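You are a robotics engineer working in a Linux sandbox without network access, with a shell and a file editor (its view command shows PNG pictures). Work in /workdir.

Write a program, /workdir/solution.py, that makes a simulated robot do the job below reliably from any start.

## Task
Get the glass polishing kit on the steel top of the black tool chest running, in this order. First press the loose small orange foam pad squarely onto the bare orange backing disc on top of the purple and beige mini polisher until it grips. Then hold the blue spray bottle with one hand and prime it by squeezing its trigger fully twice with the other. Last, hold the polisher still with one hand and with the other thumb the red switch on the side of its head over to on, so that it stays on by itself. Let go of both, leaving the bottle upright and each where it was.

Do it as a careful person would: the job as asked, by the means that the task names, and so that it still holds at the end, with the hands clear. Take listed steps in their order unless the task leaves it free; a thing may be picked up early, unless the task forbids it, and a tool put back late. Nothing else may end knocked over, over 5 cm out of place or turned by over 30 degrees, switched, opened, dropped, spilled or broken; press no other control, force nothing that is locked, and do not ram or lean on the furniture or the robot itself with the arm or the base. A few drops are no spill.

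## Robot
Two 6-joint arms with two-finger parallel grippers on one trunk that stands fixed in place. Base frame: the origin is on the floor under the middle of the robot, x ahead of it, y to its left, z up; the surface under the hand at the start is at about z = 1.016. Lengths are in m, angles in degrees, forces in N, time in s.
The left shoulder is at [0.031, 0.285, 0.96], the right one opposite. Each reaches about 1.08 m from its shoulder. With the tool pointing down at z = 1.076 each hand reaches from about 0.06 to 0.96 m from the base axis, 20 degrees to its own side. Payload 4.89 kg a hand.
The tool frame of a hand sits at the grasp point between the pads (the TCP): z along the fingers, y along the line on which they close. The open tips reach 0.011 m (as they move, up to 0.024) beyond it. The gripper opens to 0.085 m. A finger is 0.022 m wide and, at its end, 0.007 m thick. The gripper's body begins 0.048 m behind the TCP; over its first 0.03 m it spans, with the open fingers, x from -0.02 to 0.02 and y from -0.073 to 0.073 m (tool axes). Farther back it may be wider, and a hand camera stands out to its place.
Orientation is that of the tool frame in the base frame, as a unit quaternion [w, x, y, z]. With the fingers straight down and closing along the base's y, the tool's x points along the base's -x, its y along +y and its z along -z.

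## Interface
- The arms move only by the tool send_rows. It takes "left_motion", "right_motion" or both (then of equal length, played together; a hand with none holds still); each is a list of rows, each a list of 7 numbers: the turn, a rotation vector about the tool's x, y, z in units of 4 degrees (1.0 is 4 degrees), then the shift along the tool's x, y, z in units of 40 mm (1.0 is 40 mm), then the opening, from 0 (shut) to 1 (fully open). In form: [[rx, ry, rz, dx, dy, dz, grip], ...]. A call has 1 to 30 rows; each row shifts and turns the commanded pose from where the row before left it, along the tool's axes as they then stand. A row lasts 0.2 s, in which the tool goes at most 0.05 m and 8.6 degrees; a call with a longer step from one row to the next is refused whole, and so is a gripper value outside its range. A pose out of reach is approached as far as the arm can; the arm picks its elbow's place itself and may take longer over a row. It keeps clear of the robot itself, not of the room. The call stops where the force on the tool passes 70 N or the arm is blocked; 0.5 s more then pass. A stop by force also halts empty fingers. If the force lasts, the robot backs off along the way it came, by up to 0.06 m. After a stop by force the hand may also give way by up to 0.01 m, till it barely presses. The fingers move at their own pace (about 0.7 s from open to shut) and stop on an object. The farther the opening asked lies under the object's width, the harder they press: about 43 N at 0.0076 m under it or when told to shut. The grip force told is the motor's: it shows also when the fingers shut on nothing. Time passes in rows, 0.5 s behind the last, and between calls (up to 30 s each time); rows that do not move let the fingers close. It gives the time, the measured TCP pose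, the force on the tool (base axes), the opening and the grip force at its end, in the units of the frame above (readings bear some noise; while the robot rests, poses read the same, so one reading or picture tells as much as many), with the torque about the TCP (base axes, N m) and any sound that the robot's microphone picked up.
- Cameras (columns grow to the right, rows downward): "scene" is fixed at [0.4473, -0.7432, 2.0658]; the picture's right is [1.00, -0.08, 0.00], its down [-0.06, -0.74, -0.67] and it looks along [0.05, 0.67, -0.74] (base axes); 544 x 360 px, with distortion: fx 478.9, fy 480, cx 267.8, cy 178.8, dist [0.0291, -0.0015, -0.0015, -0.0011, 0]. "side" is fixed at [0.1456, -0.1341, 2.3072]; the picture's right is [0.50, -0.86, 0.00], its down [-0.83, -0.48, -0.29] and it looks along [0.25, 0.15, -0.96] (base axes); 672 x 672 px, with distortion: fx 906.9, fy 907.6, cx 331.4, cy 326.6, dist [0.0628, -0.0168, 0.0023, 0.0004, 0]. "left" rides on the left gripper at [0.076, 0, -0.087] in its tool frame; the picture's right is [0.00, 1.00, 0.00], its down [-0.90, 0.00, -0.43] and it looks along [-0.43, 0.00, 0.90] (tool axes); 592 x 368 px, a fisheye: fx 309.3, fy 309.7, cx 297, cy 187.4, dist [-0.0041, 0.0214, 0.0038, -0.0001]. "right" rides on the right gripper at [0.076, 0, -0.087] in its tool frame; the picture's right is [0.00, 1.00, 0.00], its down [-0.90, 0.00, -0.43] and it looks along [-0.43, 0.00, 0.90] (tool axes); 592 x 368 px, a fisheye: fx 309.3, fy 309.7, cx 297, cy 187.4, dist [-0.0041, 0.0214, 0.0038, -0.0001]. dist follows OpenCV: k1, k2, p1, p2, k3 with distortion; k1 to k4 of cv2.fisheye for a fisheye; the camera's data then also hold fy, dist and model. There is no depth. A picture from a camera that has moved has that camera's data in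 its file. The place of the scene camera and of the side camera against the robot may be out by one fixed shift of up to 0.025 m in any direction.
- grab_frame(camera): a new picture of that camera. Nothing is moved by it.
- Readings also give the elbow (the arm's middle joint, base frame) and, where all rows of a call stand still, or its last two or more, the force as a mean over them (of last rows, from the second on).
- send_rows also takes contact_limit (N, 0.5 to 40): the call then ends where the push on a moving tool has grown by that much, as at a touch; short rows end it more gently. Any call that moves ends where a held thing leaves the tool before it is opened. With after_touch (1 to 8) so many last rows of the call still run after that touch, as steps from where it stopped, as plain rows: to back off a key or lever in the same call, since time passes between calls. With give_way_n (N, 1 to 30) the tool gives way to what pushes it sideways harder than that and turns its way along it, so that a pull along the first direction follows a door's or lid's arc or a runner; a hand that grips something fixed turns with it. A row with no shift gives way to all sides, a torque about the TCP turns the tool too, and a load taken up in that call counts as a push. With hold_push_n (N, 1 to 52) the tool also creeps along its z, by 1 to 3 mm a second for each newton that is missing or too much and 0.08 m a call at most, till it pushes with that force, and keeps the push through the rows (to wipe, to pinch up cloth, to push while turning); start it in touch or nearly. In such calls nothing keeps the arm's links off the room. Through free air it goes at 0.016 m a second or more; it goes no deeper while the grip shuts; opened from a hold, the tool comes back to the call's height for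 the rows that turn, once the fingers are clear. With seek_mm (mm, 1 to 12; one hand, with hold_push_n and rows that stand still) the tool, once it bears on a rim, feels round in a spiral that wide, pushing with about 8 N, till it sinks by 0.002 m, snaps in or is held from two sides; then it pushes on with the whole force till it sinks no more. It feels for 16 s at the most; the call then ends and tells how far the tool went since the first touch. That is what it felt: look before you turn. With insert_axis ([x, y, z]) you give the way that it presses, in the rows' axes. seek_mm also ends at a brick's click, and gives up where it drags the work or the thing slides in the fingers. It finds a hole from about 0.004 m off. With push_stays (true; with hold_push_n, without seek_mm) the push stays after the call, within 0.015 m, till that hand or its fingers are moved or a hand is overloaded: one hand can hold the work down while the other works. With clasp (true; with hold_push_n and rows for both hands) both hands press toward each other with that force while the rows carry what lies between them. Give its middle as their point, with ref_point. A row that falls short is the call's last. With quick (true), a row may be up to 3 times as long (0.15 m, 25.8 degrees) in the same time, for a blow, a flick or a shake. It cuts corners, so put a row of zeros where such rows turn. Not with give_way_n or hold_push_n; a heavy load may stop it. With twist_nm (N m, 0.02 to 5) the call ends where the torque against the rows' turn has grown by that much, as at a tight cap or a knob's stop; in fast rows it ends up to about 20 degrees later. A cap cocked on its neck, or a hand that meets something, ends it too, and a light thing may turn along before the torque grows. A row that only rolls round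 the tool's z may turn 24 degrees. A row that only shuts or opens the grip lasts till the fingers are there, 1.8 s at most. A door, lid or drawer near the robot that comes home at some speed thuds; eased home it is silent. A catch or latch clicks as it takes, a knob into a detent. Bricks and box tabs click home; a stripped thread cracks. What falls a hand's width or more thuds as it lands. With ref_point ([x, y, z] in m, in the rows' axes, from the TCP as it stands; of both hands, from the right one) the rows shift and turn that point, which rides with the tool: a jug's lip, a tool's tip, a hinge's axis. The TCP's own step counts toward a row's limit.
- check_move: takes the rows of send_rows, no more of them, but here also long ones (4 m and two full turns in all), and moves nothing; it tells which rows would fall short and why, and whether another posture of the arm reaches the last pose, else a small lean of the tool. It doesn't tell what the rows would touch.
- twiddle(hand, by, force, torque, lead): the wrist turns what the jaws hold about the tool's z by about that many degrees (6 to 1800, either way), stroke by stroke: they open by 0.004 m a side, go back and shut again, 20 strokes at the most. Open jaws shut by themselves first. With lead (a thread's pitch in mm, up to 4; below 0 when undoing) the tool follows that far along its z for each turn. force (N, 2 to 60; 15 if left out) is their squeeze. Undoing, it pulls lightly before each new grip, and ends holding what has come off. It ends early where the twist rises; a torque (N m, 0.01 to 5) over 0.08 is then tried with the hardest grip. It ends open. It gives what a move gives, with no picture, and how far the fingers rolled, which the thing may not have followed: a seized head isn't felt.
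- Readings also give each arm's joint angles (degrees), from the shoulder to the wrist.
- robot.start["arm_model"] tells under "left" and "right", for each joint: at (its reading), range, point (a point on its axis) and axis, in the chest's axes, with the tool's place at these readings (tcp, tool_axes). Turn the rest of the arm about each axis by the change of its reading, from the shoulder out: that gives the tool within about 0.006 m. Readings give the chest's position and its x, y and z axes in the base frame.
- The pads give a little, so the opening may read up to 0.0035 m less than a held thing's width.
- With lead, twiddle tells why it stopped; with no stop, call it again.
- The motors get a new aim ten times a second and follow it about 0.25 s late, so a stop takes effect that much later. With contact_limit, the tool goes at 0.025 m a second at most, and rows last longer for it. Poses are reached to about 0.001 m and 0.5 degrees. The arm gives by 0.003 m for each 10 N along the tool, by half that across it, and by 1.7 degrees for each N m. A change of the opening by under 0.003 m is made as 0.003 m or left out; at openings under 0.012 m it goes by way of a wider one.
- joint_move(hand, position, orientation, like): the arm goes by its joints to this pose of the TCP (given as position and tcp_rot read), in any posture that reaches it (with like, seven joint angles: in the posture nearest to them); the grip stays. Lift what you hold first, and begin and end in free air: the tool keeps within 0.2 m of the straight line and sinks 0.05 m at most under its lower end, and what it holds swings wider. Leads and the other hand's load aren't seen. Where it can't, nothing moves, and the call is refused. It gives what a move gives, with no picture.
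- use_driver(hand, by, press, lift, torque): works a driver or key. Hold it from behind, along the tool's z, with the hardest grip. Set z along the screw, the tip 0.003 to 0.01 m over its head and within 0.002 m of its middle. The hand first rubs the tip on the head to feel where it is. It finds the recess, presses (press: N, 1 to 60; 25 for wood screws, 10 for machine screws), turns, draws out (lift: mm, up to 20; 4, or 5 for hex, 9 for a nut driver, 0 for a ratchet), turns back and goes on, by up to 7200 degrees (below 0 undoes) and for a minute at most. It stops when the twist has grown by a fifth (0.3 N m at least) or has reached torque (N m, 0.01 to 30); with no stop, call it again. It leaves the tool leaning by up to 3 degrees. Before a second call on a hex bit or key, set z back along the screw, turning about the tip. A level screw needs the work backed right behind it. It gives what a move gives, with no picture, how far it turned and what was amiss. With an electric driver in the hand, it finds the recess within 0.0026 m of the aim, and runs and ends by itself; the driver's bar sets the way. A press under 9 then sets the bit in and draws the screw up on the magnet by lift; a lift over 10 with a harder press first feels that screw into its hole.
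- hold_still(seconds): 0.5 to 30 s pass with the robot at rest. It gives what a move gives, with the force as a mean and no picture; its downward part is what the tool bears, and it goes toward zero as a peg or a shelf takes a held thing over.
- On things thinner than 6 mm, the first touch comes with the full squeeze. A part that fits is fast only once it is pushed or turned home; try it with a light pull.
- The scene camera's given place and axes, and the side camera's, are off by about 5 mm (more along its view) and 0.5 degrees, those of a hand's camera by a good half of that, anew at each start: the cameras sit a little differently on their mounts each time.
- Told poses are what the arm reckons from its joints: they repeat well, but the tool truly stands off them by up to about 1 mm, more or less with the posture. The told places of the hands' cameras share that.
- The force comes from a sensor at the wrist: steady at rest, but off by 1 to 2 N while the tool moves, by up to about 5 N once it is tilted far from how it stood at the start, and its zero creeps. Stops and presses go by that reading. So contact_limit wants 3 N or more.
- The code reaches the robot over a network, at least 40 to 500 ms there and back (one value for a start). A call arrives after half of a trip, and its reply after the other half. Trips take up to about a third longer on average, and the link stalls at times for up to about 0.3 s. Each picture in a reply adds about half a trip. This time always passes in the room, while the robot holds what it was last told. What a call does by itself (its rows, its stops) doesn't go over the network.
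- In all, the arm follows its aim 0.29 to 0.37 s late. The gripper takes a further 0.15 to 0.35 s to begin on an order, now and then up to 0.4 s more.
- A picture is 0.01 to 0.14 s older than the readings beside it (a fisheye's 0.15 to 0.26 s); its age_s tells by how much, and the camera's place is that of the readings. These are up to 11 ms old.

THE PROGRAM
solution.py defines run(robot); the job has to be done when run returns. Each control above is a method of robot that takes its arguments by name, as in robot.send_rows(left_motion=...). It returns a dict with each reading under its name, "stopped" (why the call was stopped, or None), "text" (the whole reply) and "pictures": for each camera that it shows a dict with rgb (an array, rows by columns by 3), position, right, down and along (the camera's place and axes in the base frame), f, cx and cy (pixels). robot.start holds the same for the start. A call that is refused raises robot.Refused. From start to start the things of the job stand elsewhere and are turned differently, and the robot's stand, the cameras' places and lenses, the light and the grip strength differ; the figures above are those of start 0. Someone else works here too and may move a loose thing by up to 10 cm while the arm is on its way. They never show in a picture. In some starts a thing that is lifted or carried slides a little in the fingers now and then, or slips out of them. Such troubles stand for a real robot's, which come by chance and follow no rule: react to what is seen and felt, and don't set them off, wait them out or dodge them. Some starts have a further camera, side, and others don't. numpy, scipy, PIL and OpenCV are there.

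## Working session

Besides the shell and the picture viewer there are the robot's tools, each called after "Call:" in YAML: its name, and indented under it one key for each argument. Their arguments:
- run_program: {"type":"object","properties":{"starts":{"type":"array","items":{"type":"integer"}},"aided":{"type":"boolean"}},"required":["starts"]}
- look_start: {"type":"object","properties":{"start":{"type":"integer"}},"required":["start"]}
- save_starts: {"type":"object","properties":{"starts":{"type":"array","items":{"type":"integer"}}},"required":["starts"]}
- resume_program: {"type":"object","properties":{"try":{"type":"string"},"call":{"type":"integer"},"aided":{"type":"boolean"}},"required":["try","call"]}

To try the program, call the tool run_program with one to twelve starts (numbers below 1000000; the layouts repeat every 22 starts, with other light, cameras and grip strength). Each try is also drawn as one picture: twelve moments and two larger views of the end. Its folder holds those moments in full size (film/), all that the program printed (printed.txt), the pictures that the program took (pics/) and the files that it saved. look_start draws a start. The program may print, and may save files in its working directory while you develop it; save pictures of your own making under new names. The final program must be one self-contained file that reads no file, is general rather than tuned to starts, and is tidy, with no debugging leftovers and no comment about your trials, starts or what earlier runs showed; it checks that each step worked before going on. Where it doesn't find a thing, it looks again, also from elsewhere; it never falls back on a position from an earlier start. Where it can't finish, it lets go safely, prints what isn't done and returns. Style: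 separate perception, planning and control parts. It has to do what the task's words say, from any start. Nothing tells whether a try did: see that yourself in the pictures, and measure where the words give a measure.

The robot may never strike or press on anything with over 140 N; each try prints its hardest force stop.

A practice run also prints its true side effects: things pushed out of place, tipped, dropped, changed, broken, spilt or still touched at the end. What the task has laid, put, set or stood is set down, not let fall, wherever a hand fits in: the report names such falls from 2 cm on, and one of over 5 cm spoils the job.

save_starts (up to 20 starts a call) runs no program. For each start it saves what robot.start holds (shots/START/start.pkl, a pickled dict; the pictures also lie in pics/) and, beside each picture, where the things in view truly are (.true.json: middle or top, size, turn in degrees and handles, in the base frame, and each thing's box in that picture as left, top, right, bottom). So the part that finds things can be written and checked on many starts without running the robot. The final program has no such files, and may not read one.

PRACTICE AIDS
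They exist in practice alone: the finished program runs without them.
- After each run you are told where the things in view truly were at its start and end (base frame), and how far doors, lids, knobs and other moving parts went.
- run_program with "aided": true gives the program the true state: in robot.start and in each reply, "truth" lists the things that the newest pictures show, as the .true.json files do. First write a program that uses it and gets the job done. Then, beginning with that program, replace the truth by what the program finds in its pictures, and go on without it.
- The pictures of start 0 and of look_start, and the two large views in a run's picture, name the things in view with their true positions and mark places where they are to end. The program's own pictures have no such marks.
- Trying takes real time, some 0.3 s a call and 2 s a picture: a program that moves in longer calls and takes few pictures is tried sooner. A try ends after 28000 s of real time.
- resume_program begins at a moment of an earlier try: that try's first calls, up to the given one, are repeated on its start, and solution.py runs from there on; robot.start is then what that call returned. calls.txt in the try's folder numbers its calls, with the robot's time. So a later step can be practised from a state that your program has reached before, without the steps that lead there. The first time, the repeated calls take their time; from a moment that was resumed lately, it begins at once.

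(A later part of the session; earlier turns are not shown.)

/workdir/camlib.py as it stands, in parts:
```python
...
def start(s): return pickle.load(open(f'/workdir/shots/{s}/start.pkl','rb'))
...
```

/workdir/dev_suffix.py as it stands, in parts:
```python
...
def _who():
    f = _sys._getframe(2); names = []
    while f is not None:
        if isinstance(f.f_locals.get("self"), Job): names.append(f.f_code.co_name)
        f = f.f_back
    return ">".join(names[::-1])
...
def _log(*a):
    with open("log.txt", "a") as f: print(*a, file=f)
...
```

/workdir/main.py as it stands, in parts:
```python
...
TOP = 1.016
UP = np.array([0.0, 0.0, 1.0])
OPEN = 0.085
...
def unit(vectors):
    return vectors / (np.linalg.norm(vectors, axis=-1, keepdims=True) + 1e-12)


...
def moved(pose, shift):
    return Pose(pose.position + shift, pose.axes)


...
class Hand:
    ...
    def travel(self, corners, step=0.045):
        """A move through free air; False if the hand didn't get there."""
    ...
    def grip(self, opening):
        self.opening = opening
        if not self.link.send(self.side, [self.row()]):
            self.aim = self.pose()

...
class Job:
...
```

```bash
cd /workdir && for s in 2 18; do echo == $s; grep -B5 -A22 "left the tool" runs/020_start$s/log.txt | cut -c1-210 | grep -v "search>reach"; done; echo; for f in runs/0{13,18,20}_*/log.txt; do echo "$f $(grep -E 'take_pad right n1 ' $f | awk '{for(i=1;i<=NF;i++) if($i ~ /^w0/) printf "%s %s; ", $i, $(i+1)}') $(grep -E 'lay_pad>carry>go' $f | head -1 | sed 's/.*w0/w0/' | cut -c1-60)"; done
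```

```text
== 2
#23 t32.5 fit_pad>take_pad>close_in>close_in>attain>go right n4  p[ 0.8039 -0.1501  1.0684] f[ 0.7 -0.4  0.1] w0.0851 g0.1  
   SEE #24 right pad/1 seen[ 0.8125 -0.148   1.0156 -2.1326] shown[1.] -> [ 0.8116 -0.1501  1.0159 -2.0531] sd[1.1 0.9 0.6 3.5] cam[-2.3 -0.3 -0.5]
#25 t34.2 fit_pad>take_pad>reach>attain>go right n3  p[ 0.8046 -0.1494  1.0656] f[ 0.  -0.5 -0.5] w0.0851 g0.1  
#26 t36.5 fit_pad>take_pad right n8 {'contact_limit': 4.0} p[ 0.8101 -0.1497  1.0411] f[ 0.4 -0.2 -0.4] w0.0851 g0.0  
#27 t38.1 fit_pad>take_pad right n1  p[ 0.8097 -0.1496  1.0435] f[-0.3 -0.3  4.3] w0.0545 g11.5  
#28 t39.6 fit_pad>set_pad>lay_pad>carry>go right n7  p[ 0.8098 -0.1495  1.1398] f[ 0.3 -0.4 -0.4] w0.0499 g0.0 stopped in row 5 (right hand): the held thing left the tool; the commanded pose is now the measured
#29 t40.6 fit_pad>set_pad>lay_pad>carry>holds_pad right n1  p[ 0.8099 -0.1496  1.1397] f[ 0.5 -0.3 -0.6] w0.0499 g0.1  
#30 t42.1 fit_pad>set_pad right n1  p[ 0.8099 -0.1496  1.1397] f[ 0.8 -0.2 -0.7] w0.0851 g0.1  
#31 t43.5 fit_pad>set_pad right n3  p[ 0.8097 -0.1496  1.1664] f[ 0.7 -0.6 -0.5] w0.0851 g0.1  
#32 t45.6 fit_pad>set_pad>reach>attain>go right n7  p[ 0.6517 -0.0206  1.1679] f[0.4 0.1 0.4] w0.0851 g0.1  
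   MISS #33 right pad expected [ 0.6524 -0.0179  1.1147 89.4659]
#34 t47.3 fit_pad>set_pad>close_in>close_in>attain>go right n3  p[ 0.6518 -0.0207  1.1679] f[ 0.9 -0.2  0.2] w0.0851 g0.0  
   SEE #35 right polisher/3 seen[ 0.6521 -0.0181  1.0161 89.733 ] shown[1.   0.92 0.94] -> [ 0.6519 -0.0202  1.0161 89.5792] sd[0.7 0.7 0.6 0.5] cam[-2.1 -0.3 -0.5]
   LOCATE pad [ 0.8254 -0.1373  1.016   0.    ]
   LOCATE pad [ 0.8213 -0.1394  1.016   0.    ]
#44 t58.0 fit_pad>take_pad>close_in>close_in>attain>go right n14  p[ 0.804  -0.14    1.1138] f[ 0.4 -0.2 -0.5] w0.0851 g0.0  
   SEE #45 right pad/1 seen[ 0.811  -0.1469  1.0158  5.9861] shown[1.] -> [ 0.8105 -0.149   1.016   5.7684] sd[1.2 1.  0.7 5.7] cam[-2.1 -0.3 -0.5]
#46 t59.7 fit_pad>take_pad>close_in>close_in>attain>go right n3  p[ 0.7933 -0.1493  1.1133] f[ 0.5  0.1 -0.3] w0.0851 g0.0  
   SEE #47 right pad/1 seen[ 0.8116 -0.1469  1.0156  5.8372] shown[1.] -> [ 0.8108 -0.149   1.016   5.8024] sd[1.1 0.9 0.6 4.2] cam[-2.1 -0.3 -0.5]
#48 t61.6 fit_pad>take_pad>close_in>close_in>attain>go right n4  p[ 0.8029 -0.1496  1.0682] f[ 0.4 -0.3  0.1] w0.0851 g0.0  
   SEE #49 right pad/1 seen[ 0.812  -0.147   1.0155  6.9375] shown[0.98] -> [ 0.8109 -0.1491  1.016   6.2195] sd[1.  0.8 0.6 3.3] cam[-2.1 -0.3 -0.5]
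#50 t63.3 fit_pad>take_pad>reach>attain>go right n3  p[ 0.804  -0.1498  1.0652] f[ 0.6  0.2 -0.1] w0.0851 g0.1  
#51 t65.8 fit_pad>take_pad right n8 {'contact_limit': 4.0} p[ 0.8091 -0.1496  1.04  ] f[0.  0.  0.1] w0.0851 g0.2  
#52 t67.1 fit_pad>take_pad right n1  p[ 0.8085 -0.1496  1.0423] f[-0.7 -0.1  4.1] w0.0545 g13.4  
#53 t69.3 fit_pad>set_pad>lay_pad>carry>go right n7  p[ 0.8093 -0.1498  1.1548] f[ 0.2  0.  -0.5] w0.0536 g9.5  
#54 t71.2 fit_pad>set_pad>lay_pad>sight_disc>sight_disc>carry>go right n6  p[ 0.7344 -0.0908  1.1552] f[ 0.4  0.1 -0.3] w0.0536 g10.2  
== 18
#25 t33.1 fit_pad>take_pad>close_in>close_in>attain>go right n4  p[ 0.8513 -0.1994  1.0686] f[-0.2  0.4 -0.2] w0.0851 g0.1  
   SEE #26 right pad/1 seen[ 0.8603 -0.2048  1.0155  0.3921] shown[0.98] -> [ 0.8591 -0.1994  1.016   0.4429] sd[1.  0.8 0.6 3.6] cam[ 5.3 -0.3 -1. ]
#27 t34.7 fit_pad>take_pad>reach>attain>go right n3  p[ 0.8523 -0.1988  1.0658] f[0.3 0.4 0.3] w0.0851 g0.1  
#28 t37.2 fit_pad>take_pad right n8 {'contact_limit': 4.0} p[ 0.8573 -0.1996  1.0415] f[0.1 0.1 0.4] w0.0851 g0.1  
#29 t38.5 fit_pad>take_pad right n1  p[ 0.857  -0.1996  1.0444] f[-1.6  0.   5.3] w0.0552 g12.4  
#30 t40.5 fit_pad>set_pad>lay_pad>carry>go right n7  p[ 0.8571 -0.1995  1.1559] f[0.  0.5 0.3] w0.0504 g0.3 stopped in row 7 (right hand): the held thing left the tool; the commanded pose is now the measured on
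#31 t41.4 fit_pad>set_pad>lay_pad>carry>holds_pad right n1  p[ 0.8572 -0.1996  1.1559] f[-0.1  0.4  0.1] w0.0504 g0.1  
#32 t42.8 fit_pad>set_pad right n1  p[ 0.8572 -0.1996  1.1559] f[0.2 0.6 0.1] w0.0851 g0.0  
#33 t44.1 fit_pad>set_pad right n3  p[ 0.8564 -0.1999  1.1827] f[ 0.1  0.5 -0.7] w0.0851 g0.1  
#34 t46.3 fit_pad>set_pad>reach>attain>go right n7  p[ 0.699  -0.0689  1.168 ] f[0.2 0.3 0.2] w0.0851 g0.1  
   MISS #35 right pad expected [ 0.6996 -0.0742  1.1142 89.8049]
#36 t47.9 fit_pad>set_pad>close_in>close_in>attain>go right n3  p[ 0.6992 -0.069   1.168 ] f[0.5 0.  0.2] w0.0851 g0.0  
   SEE #37 right polisher/3 seen[ 0.6993 -0.0746  1.0153 89.6044] shown[1.   0.92 0.94] -> [ 0.6988 -0.0689  1.016  89.7465] sd[0.6 0.6 0.6 0.4] cam[ 5.5 -0.3 -1. ]
   LOCATE pad [ 0.846 -0.208  1.016  0.   ]
   LOCATE pad [ 0.855  -0.2061  1.016   0.    ]
#46 t58.4 fit_pad>take_pad>close_in>close_in>attain>go right n12  p[ 0.8378 -0.2061  1.1137] f[ 0.3  0.4 -0.2] w0.0851 g0.0  
   SEE #47 right pad/1 seen[ 0.8634 -0.2091  1.0157  0.0653] shown[1.] -> [ 0.8627 -0.2036  1.016   0.0566] sd[1.2 0.9 0.7 6.5] cam[ 5.5 -0.4 -1. ]
#48 t60.2 fit_pad>take_pad>close_in>close_in>attain>go right n4  p[ 0.855  -0.2043  1.0682] f[ 0.3  0.5 -0.1] w0.0851 g0.1  
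   SEE #49 right pad/1 seen[ 0.8642 -0.2088  1.0153  0.9889] shown[0.98] -> [ 0.8629 -0.2035  1.016   0.5763] sd[1.  0.8 0.6 4.3] cam[ 5.5 -0.4 -1. ]
#50 t61.8 fit_pad>take_pad>reach>attain>go right n3  p[ 0.8557 -0.2038  1.0654] f[0.2 0.7 0.3] w0.0851 g0.0  
#51 t64.1 fit_pad>take_pad right n8 {'contact_limit': 4.0} p[ 0.8615 -0.2038  1.0407] f[0.2 0.5 0.4] w0.0851 g0.0  
#52 t65.4 fit_pad>take_pad right n1  p[ 0.8608 -0.2033  1.0439] f[-0.8  0.7  5.7] w0.0552 g12.1  
#53 t67.6 fit_pad>set_pad>lay_pad>carry>go right n7  p[ 0.861  -0.2035  1.1551] f[ 0.   0.5 -0.7] w0.0541 g11.0  
#54 t69.7 fit_pad>set_pad>lay_pad>sight_disc>sight_disc>carry>go right n7  p[ 0.7817 -0.1399  1.1552] f[ 0.5  0.4 -0.2] w0.0541 g11.1  
   SEE #55 right polisher/3 seen[ 0.6996 -0.0746  1.0159 87.5377] shown[1. 0. 0.] -> [ 0.6988 -0.0689  1.016  89.7343] sd[0.5 0.5 0.6 0.4] cam[ 5.5 -0.4 -1. ]
   INHAND [0.  0.5 0. ]

runs/013_start22000/log.txt w0.0605 g6.5; w0.0600 g5.5;  w0.0605 g5.8  
runs/013_start22002/log.txt w0.0608 g18.1; w0.0536 g20.3; w0.0605 g9.4; w0.0592 g7.2;  w0.0664 g1.8 stopped in row 7 (right hand): the held thing l
runs/013_start22003/log.txt w0.0605 g6.7;  w0.0600 g5.8  
runs/013_start22005/log.txt w0.0605 g5.7;  w0.0598 g5.5  
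runs/013_start22006/log.txt w0.0605 g5.8;  w0.0605 g5.7  
runs/013_start22007/log.txt w0.0605 g6.0;  w0.0598 g5.9  
runs/013_start22008/log.txt w0.0605 g5.7;  w0.0605 g5.4  
runs/013_start22010/log.txt w0.0604 g6.1;  w0.0604 g5.7  
runs/013_start22011/log.txt w0.0605 g6.5;  w0.0602 g5.2  
runs/013_start22015/log.txt w0.0604 g6.7;  w0.0604 g5.7  
runs/013_start22016/log.txt w0.0605 g6.8;  w0.0605 g5.5  
runs/013_start22020/log.txt w0.0605 g5.7;  w0.0605 g5.1  
runs/018_start22001/log.txt w0.0544 g13.0;  w0.0541 g11.2  
runs/018_start22002/log.txt w0.0531 g10.7;  w0.0531 g12.3  
runs/018_start22003/log.txt w0.0552 g12.4;  w0.0536 g11.4  
runs/018_start22004/log.txt w0.0543 g12.3;  w0.0537 g12.5  
runs/018_start22005/log.txt w0.0532 g12.5;  w0.0532 g12.9  
runs/018_start22006/log.txt w0.0544 g11.7;  w0.0544 g10.7  
runs/018_start22009/log.txt w0.0536 g13.4;  w0.0531 g12.7  
runs/018_start22013/log.txt w0.0549 g12.1;  w0.0539 g11.1  
runs/018_start22014/log.txt w0.0544 g12.1; w0.0544 g12.5;  w0.0500 g0.1 stopped in row 7 (right hand): the held thing l
runs/018_start22017/log.txt w0.0537 g13.0;  w0.0531 g12.3  
runs/018_start22018/log.txt w0.0548 g12.0; w0.0540 g10.5;  w0.0504 g0.1 stopped in row 7 (right hand): the held thing l
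runs/018_start22019/log.txt w0.0533 g13.8;  w0.0527 g13.3  
runs/020_start0/log.txt w0.0532 g13.9;  w0.0532 g12.7  
runs/020_start1/log.txt w0.0543 g11.4;  w0.0537 g12.0  
runs/020_start101/log.txt w0.0537 g13.6;  w0.0532 g12.7  
runs/020_start120/log.txt w0.0532 g13.9;  w0.0529 g12.9  
runs/020_start13/log.txt w0.0531 g14.0;  w0.0527 g12.7  
runs/020_start15/log.txt w0.0548 g11.6;  w0.0536 g11.6  
runs/020_start18/log.txt w0.0552 g12.4; w0.0552 g12.1;  w0.0504 g0.3 stopped in row 7 (right hand): the held thing l
runs/020_start2/log.txt w0.0545 g11.5; w0.0545 g13.4;  w0.0499 g0.0 stopped in row 5 (right hand): the held thing l
runs/020_start3/log.txt w0.0540 g11.9;  w0.0537 g11.2  
runs/020_start4/log.txt w0.0541 g14.0;  w0.0533 g12.0  
runs/020_start8/log.txt w0.0548 g12.6;  w0.0531 g12.9  
runs/020_start9/log.txt w0.0544 g13.2;  w0.0536 g11.7  
```

```bash
cd /workdir && cat probe_grip.py; cat runs/019_start22014/printed.txt | cut -c1-160 | head -40
```

```text
def run(robot):
    link=Link(robot); h=Hand(link,'right'); R=h.aim.axes; lean=np.degrees(np.arccos(-R[2,2])); print('lean',lean)
    def truth():
        T=robot.grab_frame(camera='right')['truth']; T=T['things'] if isinstance(T,dict) else T
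        return np.array([t for t in T if t['name']=='small cutting pad'][0]['centre'])
    for dz in DZ:
        out=[]
        for rep in range(4):
            c=truth(); c[2]=TOP
            goal=backed(Pose(c+(0.0145+dz+0.011*np.sin(np.radians(lean)))*UP,R),.008)
            h.move([goal],.005); z0=h.read('position')[2]
            h.grip(W); a='z%.1f>%.1f F%.0f %.1f/%.0f'%(1e3*(z0-TOP),1e3*(h.read('position')[2]-TOP),h.read('force')[2],1e3*h.read('width'),h.read('finger_force'))
            ok=h.move([moved(goal,.045*UP)],.025); a+=' up %.1f/%.0f%s'%(1e3*h.read('width'),h.read('finger_force'),'' if ok else ' LOST')
            h.move([moved(goal,.005*UP)],.01); h.grip(OPEN); out.append(a)
        print('%.0f'%(1e3*dz),' | '.join(out))
lean 11.9346229395806
-2 z21.9>25.2 F6 54.4/12 up 53.3/13 | z21.9>25.8 F6 53.3/13 up 53.3/13 | z22.7>25.3 F7 53.3/13 up 53.3/12 | z22.4>24.8 F5 53.3/12 up 52.9/11
0 z24.9>27.0 F5 53.6/11 up 52.6/12 | z25.5>27.4 F5 53.3/12 up 52.9/12 | z25.4>28.0 F7 52.9/12 up 52.9/12 | z25.3>27.6 F5 52.9/12 up 52.9/12
2 z27.3>31.5 F9 52.6/13 up 52.6/11 | z27.7>31.0 F6 52.9/13 up 52.9/11 | z28.1>31.2 F8 53.6/12 up 52.6/11 | z27.8>31.3 F7 52.9/11 up 52.9/11
4 z29.7>32.9 F6 53.6/11 up 52.9/12 | z30.2>32.9 F7 53.6/12 up 52.9/11 | z30.4>34.1 F7 52.9/12 up 52.9/11 | z30.6>33.8 F7 53.3/12 up 52.9/11
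-4 z20.5>22.4 F5 53.3/13 up 52.9/11 | z20.2>22.2 F5 52.9/12 up 52.9/11 | z20.5>23.5 F7 52.9/12 up 52.6/11 | z21.0>23.1 F6 53.6/11 up 49.7/0 LOST
-2 z22.5>25.5 F6 53.3/12 up 52.9/11 | z22.5>26.3 F6 52.9/11 up 52.9/10 | z22.9>25.6 F6 52.9/11 up 52.9/12 | z23.0>26.6 F8 53.3/12 up 52.9/11
0 z25.4>28.0 F5 52.9/12 up 52.9/11 | z25.1>28.1 F5 52.9/12 up 52.9/11 | z25.7>29.2 F6 52.9/12 up 52.9/11 | z25.5>27.9 F5 53.6/11 up 52.9/11
```

View /workdir/runs/020_start18/film.png

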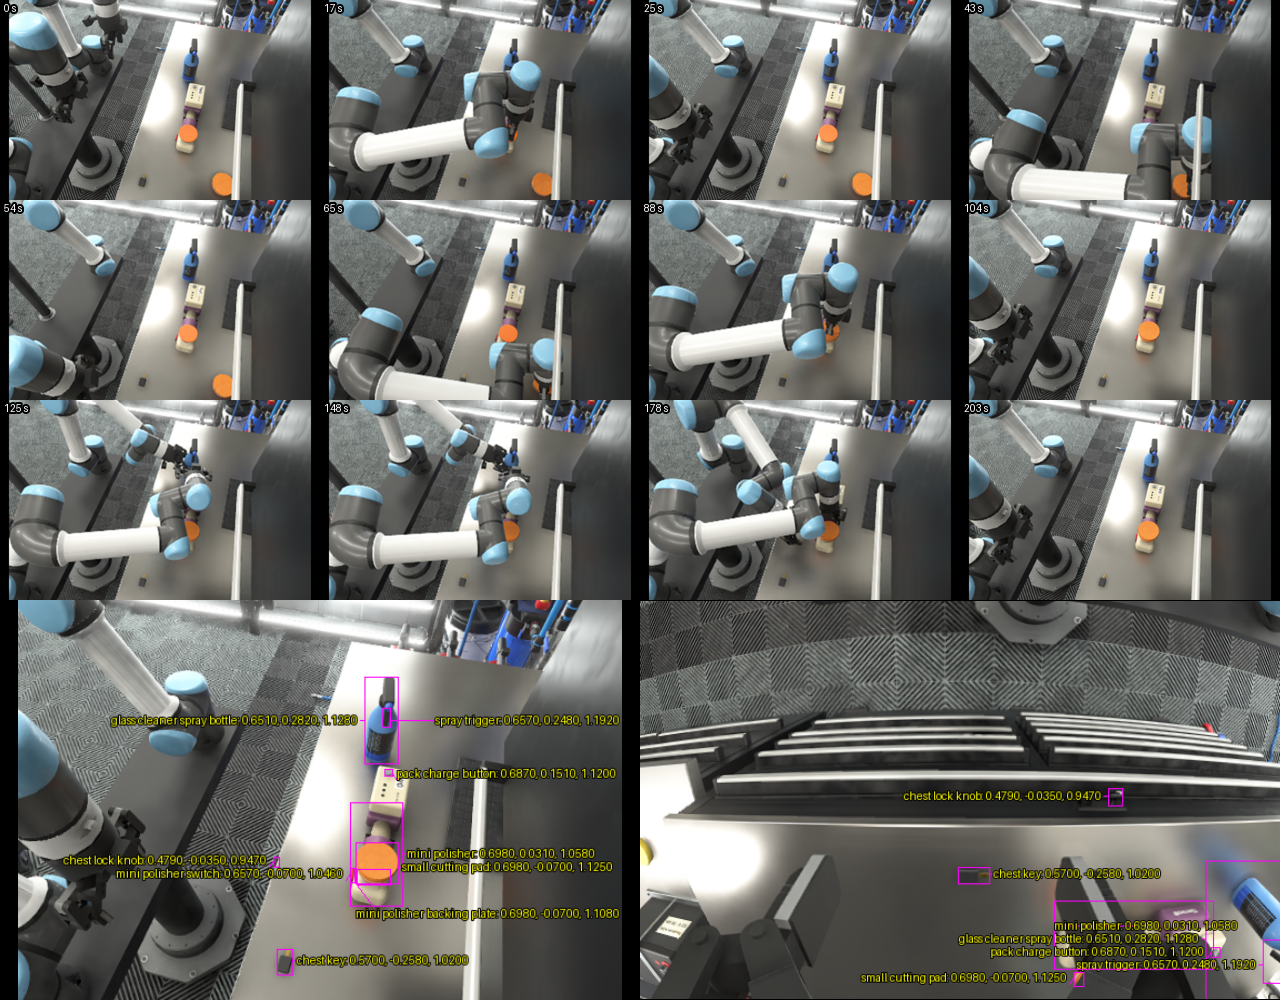

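```bash
cd /workdir && cat > probe_drop.py <<'EOF'


# ---- development: open the fingers on the last leg to the disc ----
_done = {}
_carry = Job.carry
def _truth(job):
    T = job.link.robot.grab_frame(camera="scene")["truth"]; T = T["things"] if isinstance(T, dict) else T
    U = job.link.robot.grab_frame(camera="right")["truth"]; U = U["things"] if isinstance(U, dict) else U
    return [{k: v for k, v in t.items() if k != "box"} for t in T + U if t["name"] == "small cutting pad"][:1]
def carry(self, goal):
    if not _done and _who().endswith("lay_pad>carry") and self.right.aim.position[2] > TOP + 0.1:
        _done["x"] = 1
        r = np.random.default_rng(int(np.asarray(self.link.robot.start["pictures"]["scene"]["rgb"], np.int64).sum()))
        d = r.uniform(0.015, 0.072)
        way = unit(self.right.aim.position - goal.position)
        self.right.travel([moved(goal, d * way)], 0.025)
        self.right.grip(OPEN); self.right.grip(OPEN)
        _log("   DROP at %.0f mm" % (1e3 * d), _truth(self))
        self.right.travel([moved(self.right.aim, 0.02 * UP)])
        raise Slipped
    return _carry(self, goal)
Job.carry = carry
Job.prime_bottle = Job.switch_on = lambda self: None
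EOF
cat main.py dev_suffix.py probe_drop.py > solution.py && python3 -c "import solution" && echo ok
```

```text
ok
```

Call:
run_program:
  starts: [1,3,4,6,8,9,13,15,101,120]
  aided: true

```text
start 1: the program ran to its end; ended at 77 s after 37 calls; force stops 0; side effects: none; picture: runs/021_start1/film.png
truly, at the start (base frame, m): mini polisher backing plate middle [0.7, -0.07, 1.108], turned to 0.0 degrees (shut 0.0, open 360.0); glass cleaner spray bottle middle [0.735, 0.361, 1.128], turned 92.0 degrees; spray trigger middle [0.737, 0.326, 1.192], turned to -0.0 degrees (shut 0.0, open 18.0); mini polisher middle [0.7, 0.031, 1.058], turned -90.0 degrees; mini polisher switch middle [0.659, -0.07, 1.046], turned to -7.0 degrees (shut -7.0, open 7.0); pack charge button middle [0.688, 0.151, 1.12], slid to -0.0 (shut 0.0, open 0.003); battery pack two middle [0.7, 0.121, 1.088], turned -90.0 degrees; mini polisher speed dial middle [0.7, 0.191, 1.038], turned to 0.0 degrees (shut 0.0, open 135.0); chest key middle [0.57, -0.258, 1.02], turned -90.0 degrees; chest lock knob middle [0.479, -0.035, 0.947], turned to 0.0 degrees (shut 0.0, open 90.0)
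truly, at the end (base frame, m): mini polisher backing plate middle [0.702, -0.07, 1.108], turned to -0.0 degrees (shut 0.0, open 360.0); glass cleaner spray bottle middle [0.735, 0.361, 1.128], turned 92.0 degrees; spray trigger middle [0.737, 0.326, 1.192], turned to -0.0 degrees (shut 0.0, open 18.0); mini polisher middle [0.701, 0.031, 1.058], turned -90.0 degrees; mini polisher switch middle [0.661, -0.07, 1.046], turned to -7.0 degrees (shut -7.0, open 7.0); chest key middle [0.57, -0.258, 1.02], turned -90.0 degrees; pack charge button middle [0.688, 0.151, 1.12], slid to -0.0 (shut 0.0, open 0.003); small cutting pad middle [0.702, -0.07, 1.125], turned -90.0 degrees
truly, parts that move: mini polisher backing plate turns from 0 (shut) to 360 (open) degrees: 0 at the start, 0 to 0 on the way, -0 at the end; spray trigger turns from 0 (shut) to 18 (open) degrees: -0 at the start, -0 to -0 on the way, -0 at the end; mini polisher switch turns from -7 (shut) to 7 (open) degrees: -7 at the start, -7 to -7 on the way, -7 at the end; pack charge button slides from 0 (shut) to 3 (open) mm: -0 at the start, -0 to -0 on the way, -0 at the end; mini polisher speed dial turns from 0 (shut) to 135 (open) degrees: 0 at the start, 0 to 0 on the way, 0 at the end; chest lock knob turns from 0 (shut) to 90 (open) degrees: 0 at the start, 0 to 0 on the way, 0 at the end; tablet power key slides from 0 (shut) to 3 (open) mm: -0 at the start, -0 to -0 on the way, -0 at the end; wide top chest drawer slides from 0 (shut) to 464 (open) mm: 0 at the start, 0 to 0 on the way, 0 at the end
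Done: finding the kit
Done: fitting the pad
Done: priming the bottle
Done: switching the polisher on

start 3: the program ran to its end; ended at 61 s after 35 calls; force stops 0; side effects: none; picture: runs/021_start3/film.png
truly, at the start (base frame, m): mini polisher backing plate middle [0.65, -0.12, 1.108], turned to 0.0 degrees (shut 0.0, open 360.0); glass cleaner spray bottle middle [0.505, 0.156, 1.128], turned 50.0 degrees; spray trigger middle [0.483, 0.13, 1.192], turned to -0.0 degrees (shut 0.0, open 18.0); mini polisher middle [0.65, -0.019, 1.058], turned -90.0 degrees; mini polisher switch middle [0.609, -0.12, 1.046], turned to -7.0 degrees (shut -7.0, open 7.0); chest key middle [0.52, -0.308, 1.02], turned -90.0 degrees; pack charge button middle [0.638, 0.101, 1.12], slid to -0.0 (shut 0.0, open 0.003); battery pack two middle [0.65, 0.071, 1.088], turned -90.0 degrees; chest lock knob middle [0.429, -0.085, 0.947], turned to 0.0 degrees (shut 0.0, open 90.0); mini polisher speed dial middle [0.65, 0.141, 1.038], turned to 0.0 degrees (shut 0.0, open 135.0)
truly, at the end (base frame, m): mini polisher backing plate middle [0.65, -0.12, 1.108], turned to -0.0 degrees (shut 0.0, open 360.0); glass cleaner spray bottle middle [0.505, 0.156, 1.128], turned 50.0 degrees; spray trigger middle [0.483, 0.13, 1.192], turned to -0.0 degrees (shut 0.0, open 18.0); mini polisher middle [0.65, -0.02, 1.058], turned -90.0 degrees; mini polisher switch middle [0.609, -0.12, 1.046], turned to -7.0 degrees (shut -7.0, open 7.0); chest key middle [0.52, -0.308, 1.02], turned -90.0 degrees; small cutting pad middle [0.65, -0.12, 1.125], turned -90.0 degrees; pack charge button middle [0.638, 0.101, 1.12], slid to -0.0 (shut 0.0, open 0.003); chest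 lock knob middle [0.429, -0.085, 0.947], turned to 0.0 degrees (shut 0.0, open 90.0)
truly, parts that move: mini polisher backing plate turns from 0 (shut) to 360 (open) degrees: 0 at the start, 0 to 0 on the way, -0 at the end; spray trigger turns from 0 (shut) to 18 (open) degrees: -0 at the start, -0 to -0 on the way, -0 at the end; mini polisher switch turns from -7 (shut) to 7 (open) degrees: -7 at the start, -7 to -7 on the way, -7 at the end; pack charge button slides from 0 (shut) to 3 (open) mm: -0 at the start, -0 to -0 on the way, -0 at the end; chest lock knob turns from 0 (shut) to 90 (open) degrees: 0 at the start, 0 to 0 on the way, 0 at the end; mini polisher speed dial turns from 0 (shut) to 135 (open) degrees: 0 at the start, 0 to 0 on the way, 0 at the end; tablet power key slides from 0 (shut) to 3 (open) mm: -0 at the start, -0 to -0 on the way, -0 at the end; wide top chest drawer slides from 0 (shut) to 464 (open) mm: 0 at the start, 0 to 0 on the way, 0 at the end
Done: finding the kit
Done: fitting the pad
Done: priming the bottle
Done: switching the polisher on

start 4: the program ran to its end; ended at 58 s after 33 calls; force stops 0; side effects: none; picture: runs/021_start4/film.png
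truly, at the start (base frame, m): mini polisher backing plate middle [0.6, -0.07, 1.108], turned to 0.0 degrees (shut 0.0, open 360.0); glass cleaner spray bottle middle [0.432, 0.165, 1.128], turned 107.0 degrees; spray trigger middle [0.442, 0.132, 1.192], turned to -0.0 degrees (shut 0.0, open 18.0); mini polisher middle [0.6, 0.031, 1.058], turned -90.0 degrees; mini polisher switch middle [0.559, -0.07, 1.046], turned to -7.0 degrees (shut -7.0, open 7.0); pack charge button middle [0.588, 0.151, 1.12], slid to -0.0 (shut 0.0, open 0.003); battery pack two middle [0.6, 0.121, 1.088], turned -90.0 degrees; mini polisher speed dial middle [0.6, 0.191, 1.038], turned to 0.0 degrees (shut 0.0, open 135.0); chest key middle [0.47, -0.258, 1.02], turned -90.0 degrees; chest lock knob middle [0.379, -0.035, 0.947], turned to 0.0 degrees (shut 0.0, open 90.0)
truly, at the end (base frame, m): mini polisher backing plate middle [0.6, -0.07, 1.108], turned to -0.0 degrees (shut 0.0, open 360.0); glass cleaner spray bottle middle [0.432, 0.165, 1.128], turned 107.0 degrees; spray trigger middle [0.442, 0.132, 1.192], turned to -0.0 degrees (shut 0.0, open 18.0); mini polisher middle [0.6, 0.03, 1.058], turned -90.0 degrees; mini polisher switch middle [0.559, -0.07, 1.046], turned to -7.0 degrees (shut -7.0, open 7.0); chest key middle [0.47, -0.258, 1.02], turned -90.0 degrees; pack charge button middle [0.588, 0.151, 1.12], slid to -0.0 (shut 0.0, open 0.003); small cutting pad middle [0.6, -0.07, 1.125], turned -90.0 degrees; battery pack two middle [0.6, 0.121, 1.088], turned -90.0 degrees; mini polisher speed dial middle [0.6, 0.191, 1.038], turned to 0.0 degrees (shut 0.0, open 135.0); chest lock knob middle [0.379, -0.035, 0.947], turned to 0.0 degrees (shut 0.0, open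 90.0)
truly, parts that move: mini polisher backing plate turns from 0 (shut) to 360 (open) degrees: 0 at the start, 0 to 0 on the way, -0 at the end; spray trigger turns from 0 (shut) to 18 (open) degrees: -0 at the start, -0 to -0 on the way, -0 at the end; mini polisher switch turns from -7 (shut) to 7 (open) degrees: -7 at the start, -7 to -7 on the way, -7 at the end; pack charge button slides from 0 (shut) to 3 (open) mm: -0 at the start, -0 to -0 on the way, -0 at the end; mini polisher speed dial turns from 0 (shut) to 135 (open) degrees: 0 at the start, 0 to 0 on the way, 0 at the end; chest lock knob turns from 0 (shut) to 90 (open) degrees: 0 at the start, 0 to 0 on the way, 0 at the end; tablet power key slides from 0 (shut) to 3 (open) mm: -0 at the start, -0 to -0 on the way, -0 at the end; wide top chest drawer slides from 0 (shut) to 464 (open) mm: 0 at the start, 0 to 0 on the way, 0 at the end
Done: finding the kit
Done: fitting the pad
Done: priming the bottle
Done: switching the polisher on

start 6: the program ran to its end; ended at 63 s after 35 calls; force stops 0; side effects: none; picture: runs/021_start6/film.png
truly, at the start (base frame, m): mini polisher backing plate middle [0.7, -0.02, 1.108], turned to 0.0 degrees (shut 0.0, open 360.0); glass cleaner spray bottle middle [0.593, 0.212, 1.128], turned 65.0 degrees; spray trigger middle [0.578, 0.181, 1.192], turned to -0.0 degrees (shut 0.0, open 18.0); mini polisher middle [0.7, 0.081, 1.058], turned -90.0 degrees; mini polisher switch middle [0.659, -0.02, 1.046], turned to -7.0 degrees (shut -7.0, open 7.0); chest key middle [0.57, -0.208, 1.02], turned -90.0 degrees; pack charge button middle [0.688, 0.201, 1.12], slid to -0.0 (shut 0.0, open 0.003); chest lock knob middle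 [0.479, 0.015, 0.947], turned to 0.0 degrees (shut 0.0, open 90.0); battery pack two middle [0.7, 0.171, 1.088], turned -90.0 degrees; mini polisher speed dial middle [0.7, 0.241, 1.038], turned to 0.0 degrees (shut 0.0, open 135.0)
truly, at the end (base frame, m): mini polisher backing plate middle [0.7, -0.02, 1.108], turned to 0.1 degrees (shut 0.0, open 360.0); glass cleaner spray bottle middle [0.593, 0.212, 1.128], turned 65.0 degrees; spray trigger middle [0.578, 0.181, 1.192], turned to -0.0 degrees (shut 0.0, open 18.0); mini polisher middle [0.7, 0.08, 1.058], turned -90.0 degrees; mini polisher switch middle [0.659, -0.02, 1.046], turned to -7.0 degrees (shut -7.0, open 7.0); chest key middle [0.57, -0.208, 1.02], turned -90.0 degrees; pack charge button middle [0.688, 0.201, 1.12], slid to -0.0 (shut 0.0, open 0.003); battery pack two middle [0.7, 0.171, 1.088], turned -90.0 degrees
truly, parts that move: mini polisher backing plate turns from 0 (shut) to 360 (open) degrees: 0 at the start, 0 to 0.1 on the way, 0.1 at the end; spray trigger turns from 0 (shut) to 18 (open) degrees: -0 at the start, -0 to -0 on the way, -0 at the end; mini polisher switch turns from -7 (shut) to 7 (open) degrees: -7 at the start, -7 to -7 on the way, -7 at the end; pack charge button slides from 0 (shut) to 3 (open) mm: -0 at the start, -0 to -0 on the way, -0 at the end; chest lock knob turns from 0 (shut) to 90 (open) degrees: 0 at the start, 0 to 0 on the way, 0 at the end; mini polisher speed dial turns from 0 (shut) to 135 (open) degrees: 0 at the start, 0 to 0 on the way, 0 at the end; tablet power key slides from 0 (shut) to 3 (open) mm: -0 at the start, -0 to -0 on the way, -0 at the end; wide top chest drawer slides from 0 (shut) to 464 (open) mm: 0 at the start,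 0 to 0 on the way, 0 at the end
Done: finding the kit
Done: fitting the pad
Done: priming the bottle
Done: switching the polisher on

start 8: the program ran to its end; ended at 59 s after 32 calls; force stops 0; side effects: none; picture: runs/021_start8/film.png
truly, at the start (base frame, m): mini polisher backing plate middle [0.65, -0.12, 1.108], turned to 0.0 degrees (shut 0.0, open 360.0); glass cleaner spray bottle middle [0.537, 0.179, 1.128], turned 80.0 degrees; spray trigger middle [0.531, 0.145, 1.192], turned to -0.0 degrees (shut 0.0, open 18.0); mini polisher middle [0.65, -0.019, 1.058], turned -90.0 degrees; mini polisher switch middle [0.609, -0.12, 1.046], turned to -7.0 degrees (shut -7.0, open 7.0); pack charge button middle [0.638, 0.101, 1.12], slid to -0.0 (shut 0.0, open 0.003); battery pack two middle [0.65, 0.071, 1.088], turned -90.0 degrees; mini polisher speed dial middle [0.65, 0.141, 1.038], turned to 0.0 degrees (shut 0.0, open 135.0); chest key middle [0.52, -0.308, 1.02], turned -90.0 degrees; chest lock knob middle [0.429, -0.085, 0.947], turned to 0.0 degrees (shut 0.0, open 90.0)
truly, at the end (base frame, m): mini polisher backing plate middle [0.65, -0.12, 1.108], turned to -0.0 degrees (shut 0.0, open 360.0); glass cleaner spray bottle middle [0.537, 0.179, 1.128], turned 80.0 degrees; spray trigger middle [0.531, 0.145, 1.192], turned to -0.0 degrees (shut 0.0, open 18.0); mini polisher middle [0.65, -0.019, 1.058], turned -90.0 degrees; mini polisher switch middle [0.609, -0.12, 1.046], turned to -7.0 degrees (shut -7.0, open 7.0); chest key middle [0.52, -0.308, 1.02], turned -90.0 degrees; small cutting pad middle [0.65, -0.12, 1.125], turned -84.0 degrees; chest lock knob middle [0.429, -0.085, 0.947], turned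 to 0.0 degrees (shut 0.0, open 90.0); pack charge button middle [0.638, 0.101, 1.12], slid to -0.0 (shut 0.0, open 0.003)
truly, parts that move: mini polisher backing plate turns from 0 (shut) to 360 (open) degrees: 0 at the start, 0 to 0 on the way, -0 at the end; spray trigger turns from 0 (shut) to 18 (open) degrees: -0 at the start, -0 to -0 on the way, -0 at the end; mini polisher switch turns from -7 (shut) to 7 (open) degrees: -7 at the start, -7 to -7 on the way, -7 at the end; pack charge button slides from 0 (shut) to 3 (open) mm: -0 at the start, -0 to -0 on the way, -0 at the end; mini polisher speed dial turns from 0 (shut) to 135 (open) degrees: 0 at the start, 0 to 0 on the way, 0 at the end; chest lock knob turns from 0 (shut) to 90 (open) degrees: 0 at the start, 0 to 0 on the way, 0 at the end; tablet power key slides from 0 (shut) to 3 (open) mm: -0 at the start, -0 to -0 on the way, -0 at the end; wide top chest drawer slides from 0 (shut) to 464 (open) mm: 0 at the start, 0 to 0 on the way, 0 at the end
Done: finding the kit
Done: fitting the pad
Done: priming the bottle
Done: switching the polisher on

start 9: the program ran to its end; ended at 59 s after 36 calls; force stops 0; side effects: none; picture: runs/021_start9/film.png
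truly, at the start (base frame, m): mini polisher backing plate middle [0.65, -0.07, 1.108], turned to 0.0 degrees (shut 0.0, open 360.0); glass cleaner spray bottle middle [0.611, 0.355, 1.128], turned 89.0 degrees; spray trigger middle [0.61, 0.321, 1.192], turned to -0.0 degrees (shut 0.0, open 18.0); mini polisher middle [0.65, 0.03, 1.058], turned -90.0 degrees; mini polisher switch middle [0.609, -0.07, 1.046], turned to -7.0 degrees (shut -7.0, open 7.0); chest key middle [0.52, -0.259, 1.02], turned -90.0 degrees; pack charge button middle [0.638, 0.151, 1.12], slid to -0.0 (shut 0.0, open 0.003); chest lock knob middle [0.429, -0.035, 0.947], turned to 0.0 degrees (shut 0.0, open 90.0); battery pack two middle [0.65, 0.121, 1.088], turned -90.0 degrees; mini polisher speed dial middle [0.65, 0.191, 1.038], turned to 0.0 degrees (shut 0.0, open 135.0)
truly, at the end (base frame, m): mini polisher backing plate middle [0.65, -0.07, 1.108], turned to -0.0 degrees (shut 0.0, open 360.0); glass cleaner spray bottle middle [0.611, 0.355, 1.128], turned 89.0 degrees; spray trigger middle [0.61, 0.321, 1.192], turned to -0.0 degrees (shut 0.0, open 18.0); mini polisher middle [0.65, 0.03, 1.058], turned -90.0 degrees; mini polisher switch middle [0.609, -0.07, 1.046], turned to -7.0 degrees (shut -7.0, open 7.0); chest key middle [0.52, -0.259, 1.02], turned -90.0 degrees; pack charge button middle [0.638, 0.151, 1.12], slid to -0.0 (shut 0.0, open 0.003); small cutting pad middle [0.65, -0.07, 1.125], turned -90.0 degrees; battery pack two middle [0.65, 0.121, 1.088], turned -90.0 degrees; mini polisher speed dial middle [0.65, 0.191, 1.038], turned to 0.0 degrees (shut 0.0, open 135.0); chest lock knob middle [0.429, -0.035, 0.947], turned to 0.0 degrees (shut 0.0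, open 90.0)
truly, parts that move: mini polisher backing plate turns from 0 (shut) to 360 (open) degrees: 0 at the start, 0 to 0 on the way, -0 at the end; spray trigger turns from 0 (shut) to 18 (open) degrees: -0 at the start, -0 to -0 on the way, -0 at the end; mini polisher switch turns from -7 (shut) to 7 (open) degrees: -7 at the start, -7 to -7 on the way, -7 at the end; pack charge button slides from 0 (shut) to 3 (open) mm: -0 at the start, -0 to -0 on the way, -0 at the end; chest lock knob turns from 0 (shut) to 90 (open) degrees: 0 at the start, 0 to 0 on the way, 0 at the end; mini polisher speed dial turns from 0 (shut) to 135 (open) degrees: 0 at the start, 0 to 0 on the way, 0 at the end; tablet power key slides from 0 (shut) to 3 (open) mm: -0 at the start, -0 to -0 on the way, -0 at the end; wide top chest drawer slides from 0 (shut) to 464 (open) mm: 0 at the start, 0 to 0 on the way, 0 at the end
Done: finding the kit
Done: fitting the pad
Done: priming the bottle
Done: switching the polisher on

start 13: the program ran to its end; ended at 59 s after 38 calls; force stops 0; side effects: none; picture: runs/021_start13/film.png
truly, at the start (base frame, m): mini polisher backing plate middle [0.7, -0.07, 1.108], turned to 0.0 degrees (shut 0.0, open 360.0); glass cleaner spray bottle middle [0.601, 0.128, 1.128], turned 102.0 degrees; spray trigger middle [0.608, 0.094, 1.192], turned to -0.0 degrees (shut 0.0, open 18.0); mini polisher middle [0.7, 0.031, 1.058], turned -90.0 degrees; mini polisher switch middle [0.659, -0.07, 1.046], turned to -7.0 degrees (shut -7.0, open 7.0); pack charge button middle [0.688, 0.151, 1.12], slid to -0.0 (shut 0.0, open 0.003); chest key middle [0.57, -0.258, 1.02], turned -90.0 degrees; battery pack two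 middle [0.7, 0.121, 1.088], turned -90.0 degrees; mini polisher speed dial middle [0.7, 0.191, 1.038], turned to 0.0 degrees (shut 0.0, open 135.0); chest lock knob middle [0.479, -0.035, 0.947], turned to 0.0 degrees (shut 0.0, open 90.0)
truly, at the end (base frame, m): mini polisher backing plate middle [0.702, -0.07, 1.108], turned to 0.0 degrees (shut 0.0, open 360.0); glass cleaner spray bottle middle [0.601, 0.128, 1.128], turned 102.0 degrees; spray trigger middle [0.608, 0.094, 1.192], turned to -0.0 degrees (shut 0.0, open 18.0); mini polisher middle [0.701, 0.03, 1.058], turned -90.0 degrees; mini polisher switch middle [0.661, -0.07, 1.046], turned to -7.0 degrees (shut -7.0, open 7.0); chest key middle [0.57, -0.258, 1.02], turned -90.0 degrees; pack charge button middle [0.688, 0.151, 1.12], slid to -0.0 (shut 0.0, open 0.003); small cutting pad middle [0.702, -0.07, 1.125], turned -90.0 degrees
truly, parts that move: mini polisher backing plate turns from 0 (shut) to 360 (open) degrees: 0 at the start, 0 to 0 on the way, 0 at the end; spray trigger turns from 0 (shut) to 18 (open) degrees: -0 at the start, -0 to -0 on the way, -0 at the end; mini polisher switch turns from -7 (shut) to 7 (open) degrees: -7 at the start, -7 to -7 on the way, -7 at the end; pack charge button slides from 0 (shut) to 3 (open) mm: -0 at the start, -0 to -0 on the way, -0 at the end; mini polisher speed dial turns from 0 (shut) to 135 (open) degrees: 0 at the start, 0 to 0 on the way, 0 at the end; chest lock knob turns from 0 (shut) to 90 (open) degrees: 0 at the start, 0 to 0 on the way, 0 at the end; tablet power key slides from 0 (shut) to 3 (open) mm: -0 at the start, -0 to -0 on the way, -0 at the end; wide top chest drawer slides from 0 (shut) to 464 (open) mm: 0 at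 the start, 0 to 0 on the way, 0 at the end
Done: finding the kit
Done: fitting the pad
Done: priming the bottle
Done: switching the polisher on

start 15: the program ran to its end; ended at 56 s after 35 calls; force stops 0; side effects: none; picture: runs/021_start15/film.png
truly, at the start (base frame, m): mini polisher backing plate middle [0.7, -0.12, 1.108], turned to 0.0 degrees (shut 0.0, open 360.0); glass cleaner spray bottle middle [0.584, 0.221, 1.128], turned 72.0 degrees; spray trigger middle [0.573, 0.188, 1.192], turned to -0.0 degrees (shut 0.0, open 18.0); mini polisher middle [0.7, -0.02, 1.058], turned -90.0 degrees; mini polisher switch middle [0.659, -0.12, 1.046], turned to -7.0 degrees (shut -7.0, open 7.0); chest key middle [0.57, -0.309, 1.02], turned -90.0 degrees; chest lock knob middle [0.479, -0.085, 0.947], turned to 0.0 degrees (shut 0.0, open 90.0); pack charge button middle [0.688, 0.101, 1.12], slid to -0.0 (shut 0.0, open 0.003); battery pack two middle [0.7, 0.071, 1.088], turned -90.0 degrees; mini polisher speed dial middle [0.7, 0.141, 1.038], turned to 0.0 degrees (shut 0.0, open 135.0)
truly, at the end (base frame, m): mini polisher backing plate middle [0.701, -0.12, 1.108], turned to -0.1 degrees (shut 0.0, open 360.0); glass cleaner spray bottle middle [0.584, 0.221, 1.128], turned 72.0 degrees; spray trigger middle [0.573, 0.188, 1.192], turned to -0.0 degrees (shut 0.0, open 18.0); mini polisher middle [0.701, -0.02, 1.058], turned -90.0 degrees; mini polisher switch middle [0.66, -0.12, 1.046], turned to -7.0 degrees (shut -7.0, open 7.0); chest key middle [0.57, -0.309, 1.02], turned -90.0 degrees; small cutting pad middle [0.701, -0.12, 1.125], turned -90.0 degrees; chest lock knob middle [0.479, -0.085, 0.947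], turned to 0.0 degrees (shut 0.0, open 90.0)
truly, parts that move: mini polisher backing plate turns from 0 (shut) to 360 (open) degrees: 0 at the start, -0.1 to 0 on the way, -0.1 at the end; spray trigger turns from 0 (shut) to 18 (open) degrees: -0 at the start, -0 to -0 on the way, -0 at the end; mini polisher switch turns from -7 (shut) to 7 (open) degrees: -7 at the start, -7 to -7 on the way, -7 at the end; chest lock knob turns from 0 (shut) to 90 (open) degrees: 0 at the start, 0 to 0 on the way, 0 at the end; pack charge button slides from 0 (shut) to 3 (open) mm: -0 at the start, -0 to -0 on the way, -0 at the end; mini polisher speed dial turns from 0 (shut) to 135 (open) degrees: 0 at the start, 0 to 0 on the way, 0 at the end; tablet power key slides from 0 (shut) to 3 (open) mm: -0 at the start, -0 to -0 on the way, -0 at the end; wide top chest drawer slides from 0 (shut) to 464 (open) mm: 0 at the start, 0 to 0 on the way, 0 at the end
Done: finding the kit
Done: fitting the pad
Done: priming the bottle
Done: switching the polisher on

start 101: the program ran to its end; ended at 57 s after 35 calls; force stops 0; side effects: none; picture: runs/021_start101/film.png
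truly, at the start (base frame, m): mini polisher backing plate middle [0.7, -0.07, 1.108], turned to 0.0 degrees (shut 0.0, open 360.0); glass cleaner spray bottle middle [0.601, 0.128, 1.128], turned 102.0 degrees; spray trigger middle [0.608, 0.094, 1.192], turned to -0.0 degrees (shut 0.0, open 18.0); mini polisher middle [0.7, 0.031, 1.058], turned -90.0 degrees; mini polisher switch middle [0.659, -0.07, 1.046], turned to -7.0 degrees (shut -7.0, open 7.0); chest key middle [0.57, -0.258, 1.02], turned -90.0 degrees; pack charge button middle [0.688, 0.151, 1.12], slid to -0.0 (shut 0.0, open 0.003); battery pack two middle [0.7, 0.121, 1.088], turned -90.0 degrees; chest lock knob middle [0.479, -0.035, 0.947], turned to 0.0 degrees (shut 0.0, open 90.0); mini polisher speed dial middle [0.7, 0.191, 1.038], turned to 0.0 degrees (shut 0.0, open 135.0)
truly, at the end (base frame, m): mini polisher backing plate middle [0.7, -0.07, 1.108], turned to 0.0 degrees (shut 0.0, open 360.0); glass cleaner spray bottle middle [0.601, 0.128, 1.128], turned 102.0 degrees; spray trigger middle [0.608, 0.094, 1.192], turned to -0.0 degrees (shut 0.0, open 18.0); mini polisher middle [0.7, 0.03, 1.058], turned -90.0 degrees; mini polisher switch middle [0.659, -0.07, 1.046], turned to -7.0 degrees (shut -7.0, open 7.0); chest key middle [0.57, -0.258, 1.02], turned -90.0 degrees; pack charge button middle [0.688, 0.151, 1.12], slid to -0.0 (shut 0.0, open 0.003); small cutting pad middle [0.7, -0.07, 1.125], turned -90.0 degrees
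truly, parts that move: mini polisher backing plate turns from 0 (shut) to 360 (open) degrees: 0 at the start, 0 to 0 on the way, 0 at the end; spray trigger turns from 0 (shut) to 18 (open) degrees: -0 at the start, -0 to -0 on the way, -0 at the end; mini polisher switch turns from -7 (shut) to 7 (open) degrees: -7 at the start, -7 to -7 on the way, -7 at the end; pack charge button slides from 0 (shut) to 3 (open) mm: -0 at the start, -0 to -0 on the way, -0 at the end; chest lock knob turns from 0 (shut) to 90 (open) degrees: 0 at the start, 0 to 0 on the way, 0 at the end; mini polisher speed dial turns from 0 (shut) to 135 (open) degrees: 0 at the start, 0 to 0 on the way, 0 at the end; tablet power key slides from 0 (shut) to 3 (open) mm: -0 at the start, -0 to -0 on the way, -0 at the end; wide top chest drawer slides from 0 (shut) to 464 (open) mm: 0 at the start, 0 to 0 on the way, 0 at the end
Done: finding the kit
Done: fitting the pad
Done: priming the bottle
Done: switching the polisher on

start 120: the program ran to its end; ended at 65 s after 33 calls; force stops 0; side effects: none; picture: runs/021_start120/film.png
truly, at the start (base frame, m): mini polisher backing plate middle [0.65, -0.12, 1.108], turned to 0.0 degrees (shut 0.0, open 360.0); glass cleaner spray bottle middle [0.513, 0.216, 1.128], turned 57.0 degrees; spray trigger middle [0.494, 0.187, 1.192], turned to -0.0 degrees (shut 0.0, open 18.0); mini polisher middle [0.65, -0.019, 1.058], turned -90.0 degrees; mini polisher switch middle [0.609, -0.12, 1.046], turned to -7.0 degrees (shut -7.0, open 7.0); chest key middle [0.52, -0.308, 1.02], turned -90.0 degrees; pack charge button middle [0.638, 0.101, 1.12], slid to -0.0 (shut 0.0, open 0.003); battery pack two middle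 [0.65, 0.071, 1.088], turned -90.0 degrees; mini polisher speed dial middle [0.65, 0.141, 1.038], turned to 0.0 degrees (shut 0.0, open 135.0); chest lock knob middle [0.429, -0.085, 0.947], turned to 0.0 degrees (shut 0.0, open 90.0); small cutting pad middle [0.81, -0.25, 1.027], turned -90.0 degrees
truly, at the end (base frame, m): mini polisher backing plate middle [0.65, -0.12, 1.108], turned to 0.1 degrees (shut 0.0, open 360.0); glass cleaner spray bottle middle [0.513, 0.216, 1.128], turned 57.0 degrees; spray trigger middle [0.494, 0.187, 1.192], turned to -0.0 degrees (shut 0.0, open 18.0); mini polisher middle [0.65, -0.02, 1.058], turned -90.0 degrees; mini polisher switch middle [0.609, -0.12, 1.046], turned to -7.0 degrees (shut -7.0, open 7.0); chest key middle [0.52, -0.308, 1.02], turned -90.0 degrees; small cutting pad middle [0.65, -0.12, 1.125], turned -90.0 degrees; pack charge button middle [0.638, 0.101, 1.12], slid to -0.0 (shut 0.0, open 0.003); chest lock knob middle [0.429, -0.085, 0.947], turned to 0.0 degrees (shut 0.0, open 90.0)
truly, parts that move: mini polisher backing plate turns from 0 (shut) to 360 (open) degrees: 0 at the start, 0 to 0.1 on the way, 0.1 at the end; spray trigger turns from 0 (shut) to 18 (open) degrees: -0 at the start, -0 to -0 on the way, -0 at the end; mini polisher switch turns from -7 (shut) to 7 (open) degrees: -7 at the start, -7 to -7 on the way, -7 at the end; pack charge button slides from 0 (shut) to 3 (open) mm: -0 at the start, -0 to -0 on the way, -0 at the end; mini polisher speed dial turns from 0 (shut) to 135 (open) degrees: 0 at the start, 0 to 0 on the way, 0 at the end; chest lock knob turns from 0 (shut) to 90 (open) degrees: 0 at the start, 0 to 0 on the way, 0 at the end; tablet power key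 slides from 0 (shut) to 3 (open) mm: -0 at the start, -0 to -0 on the way, -0 at the end; wide top chest drawer slides from 0 (shut) to 464 (open) mm: 0 at the start, 0 to 0 on the way, 0 at the end
Done: finding the kit
Done: fitting the pad
Done: priming the bottle
Done: switching the polisher on
```

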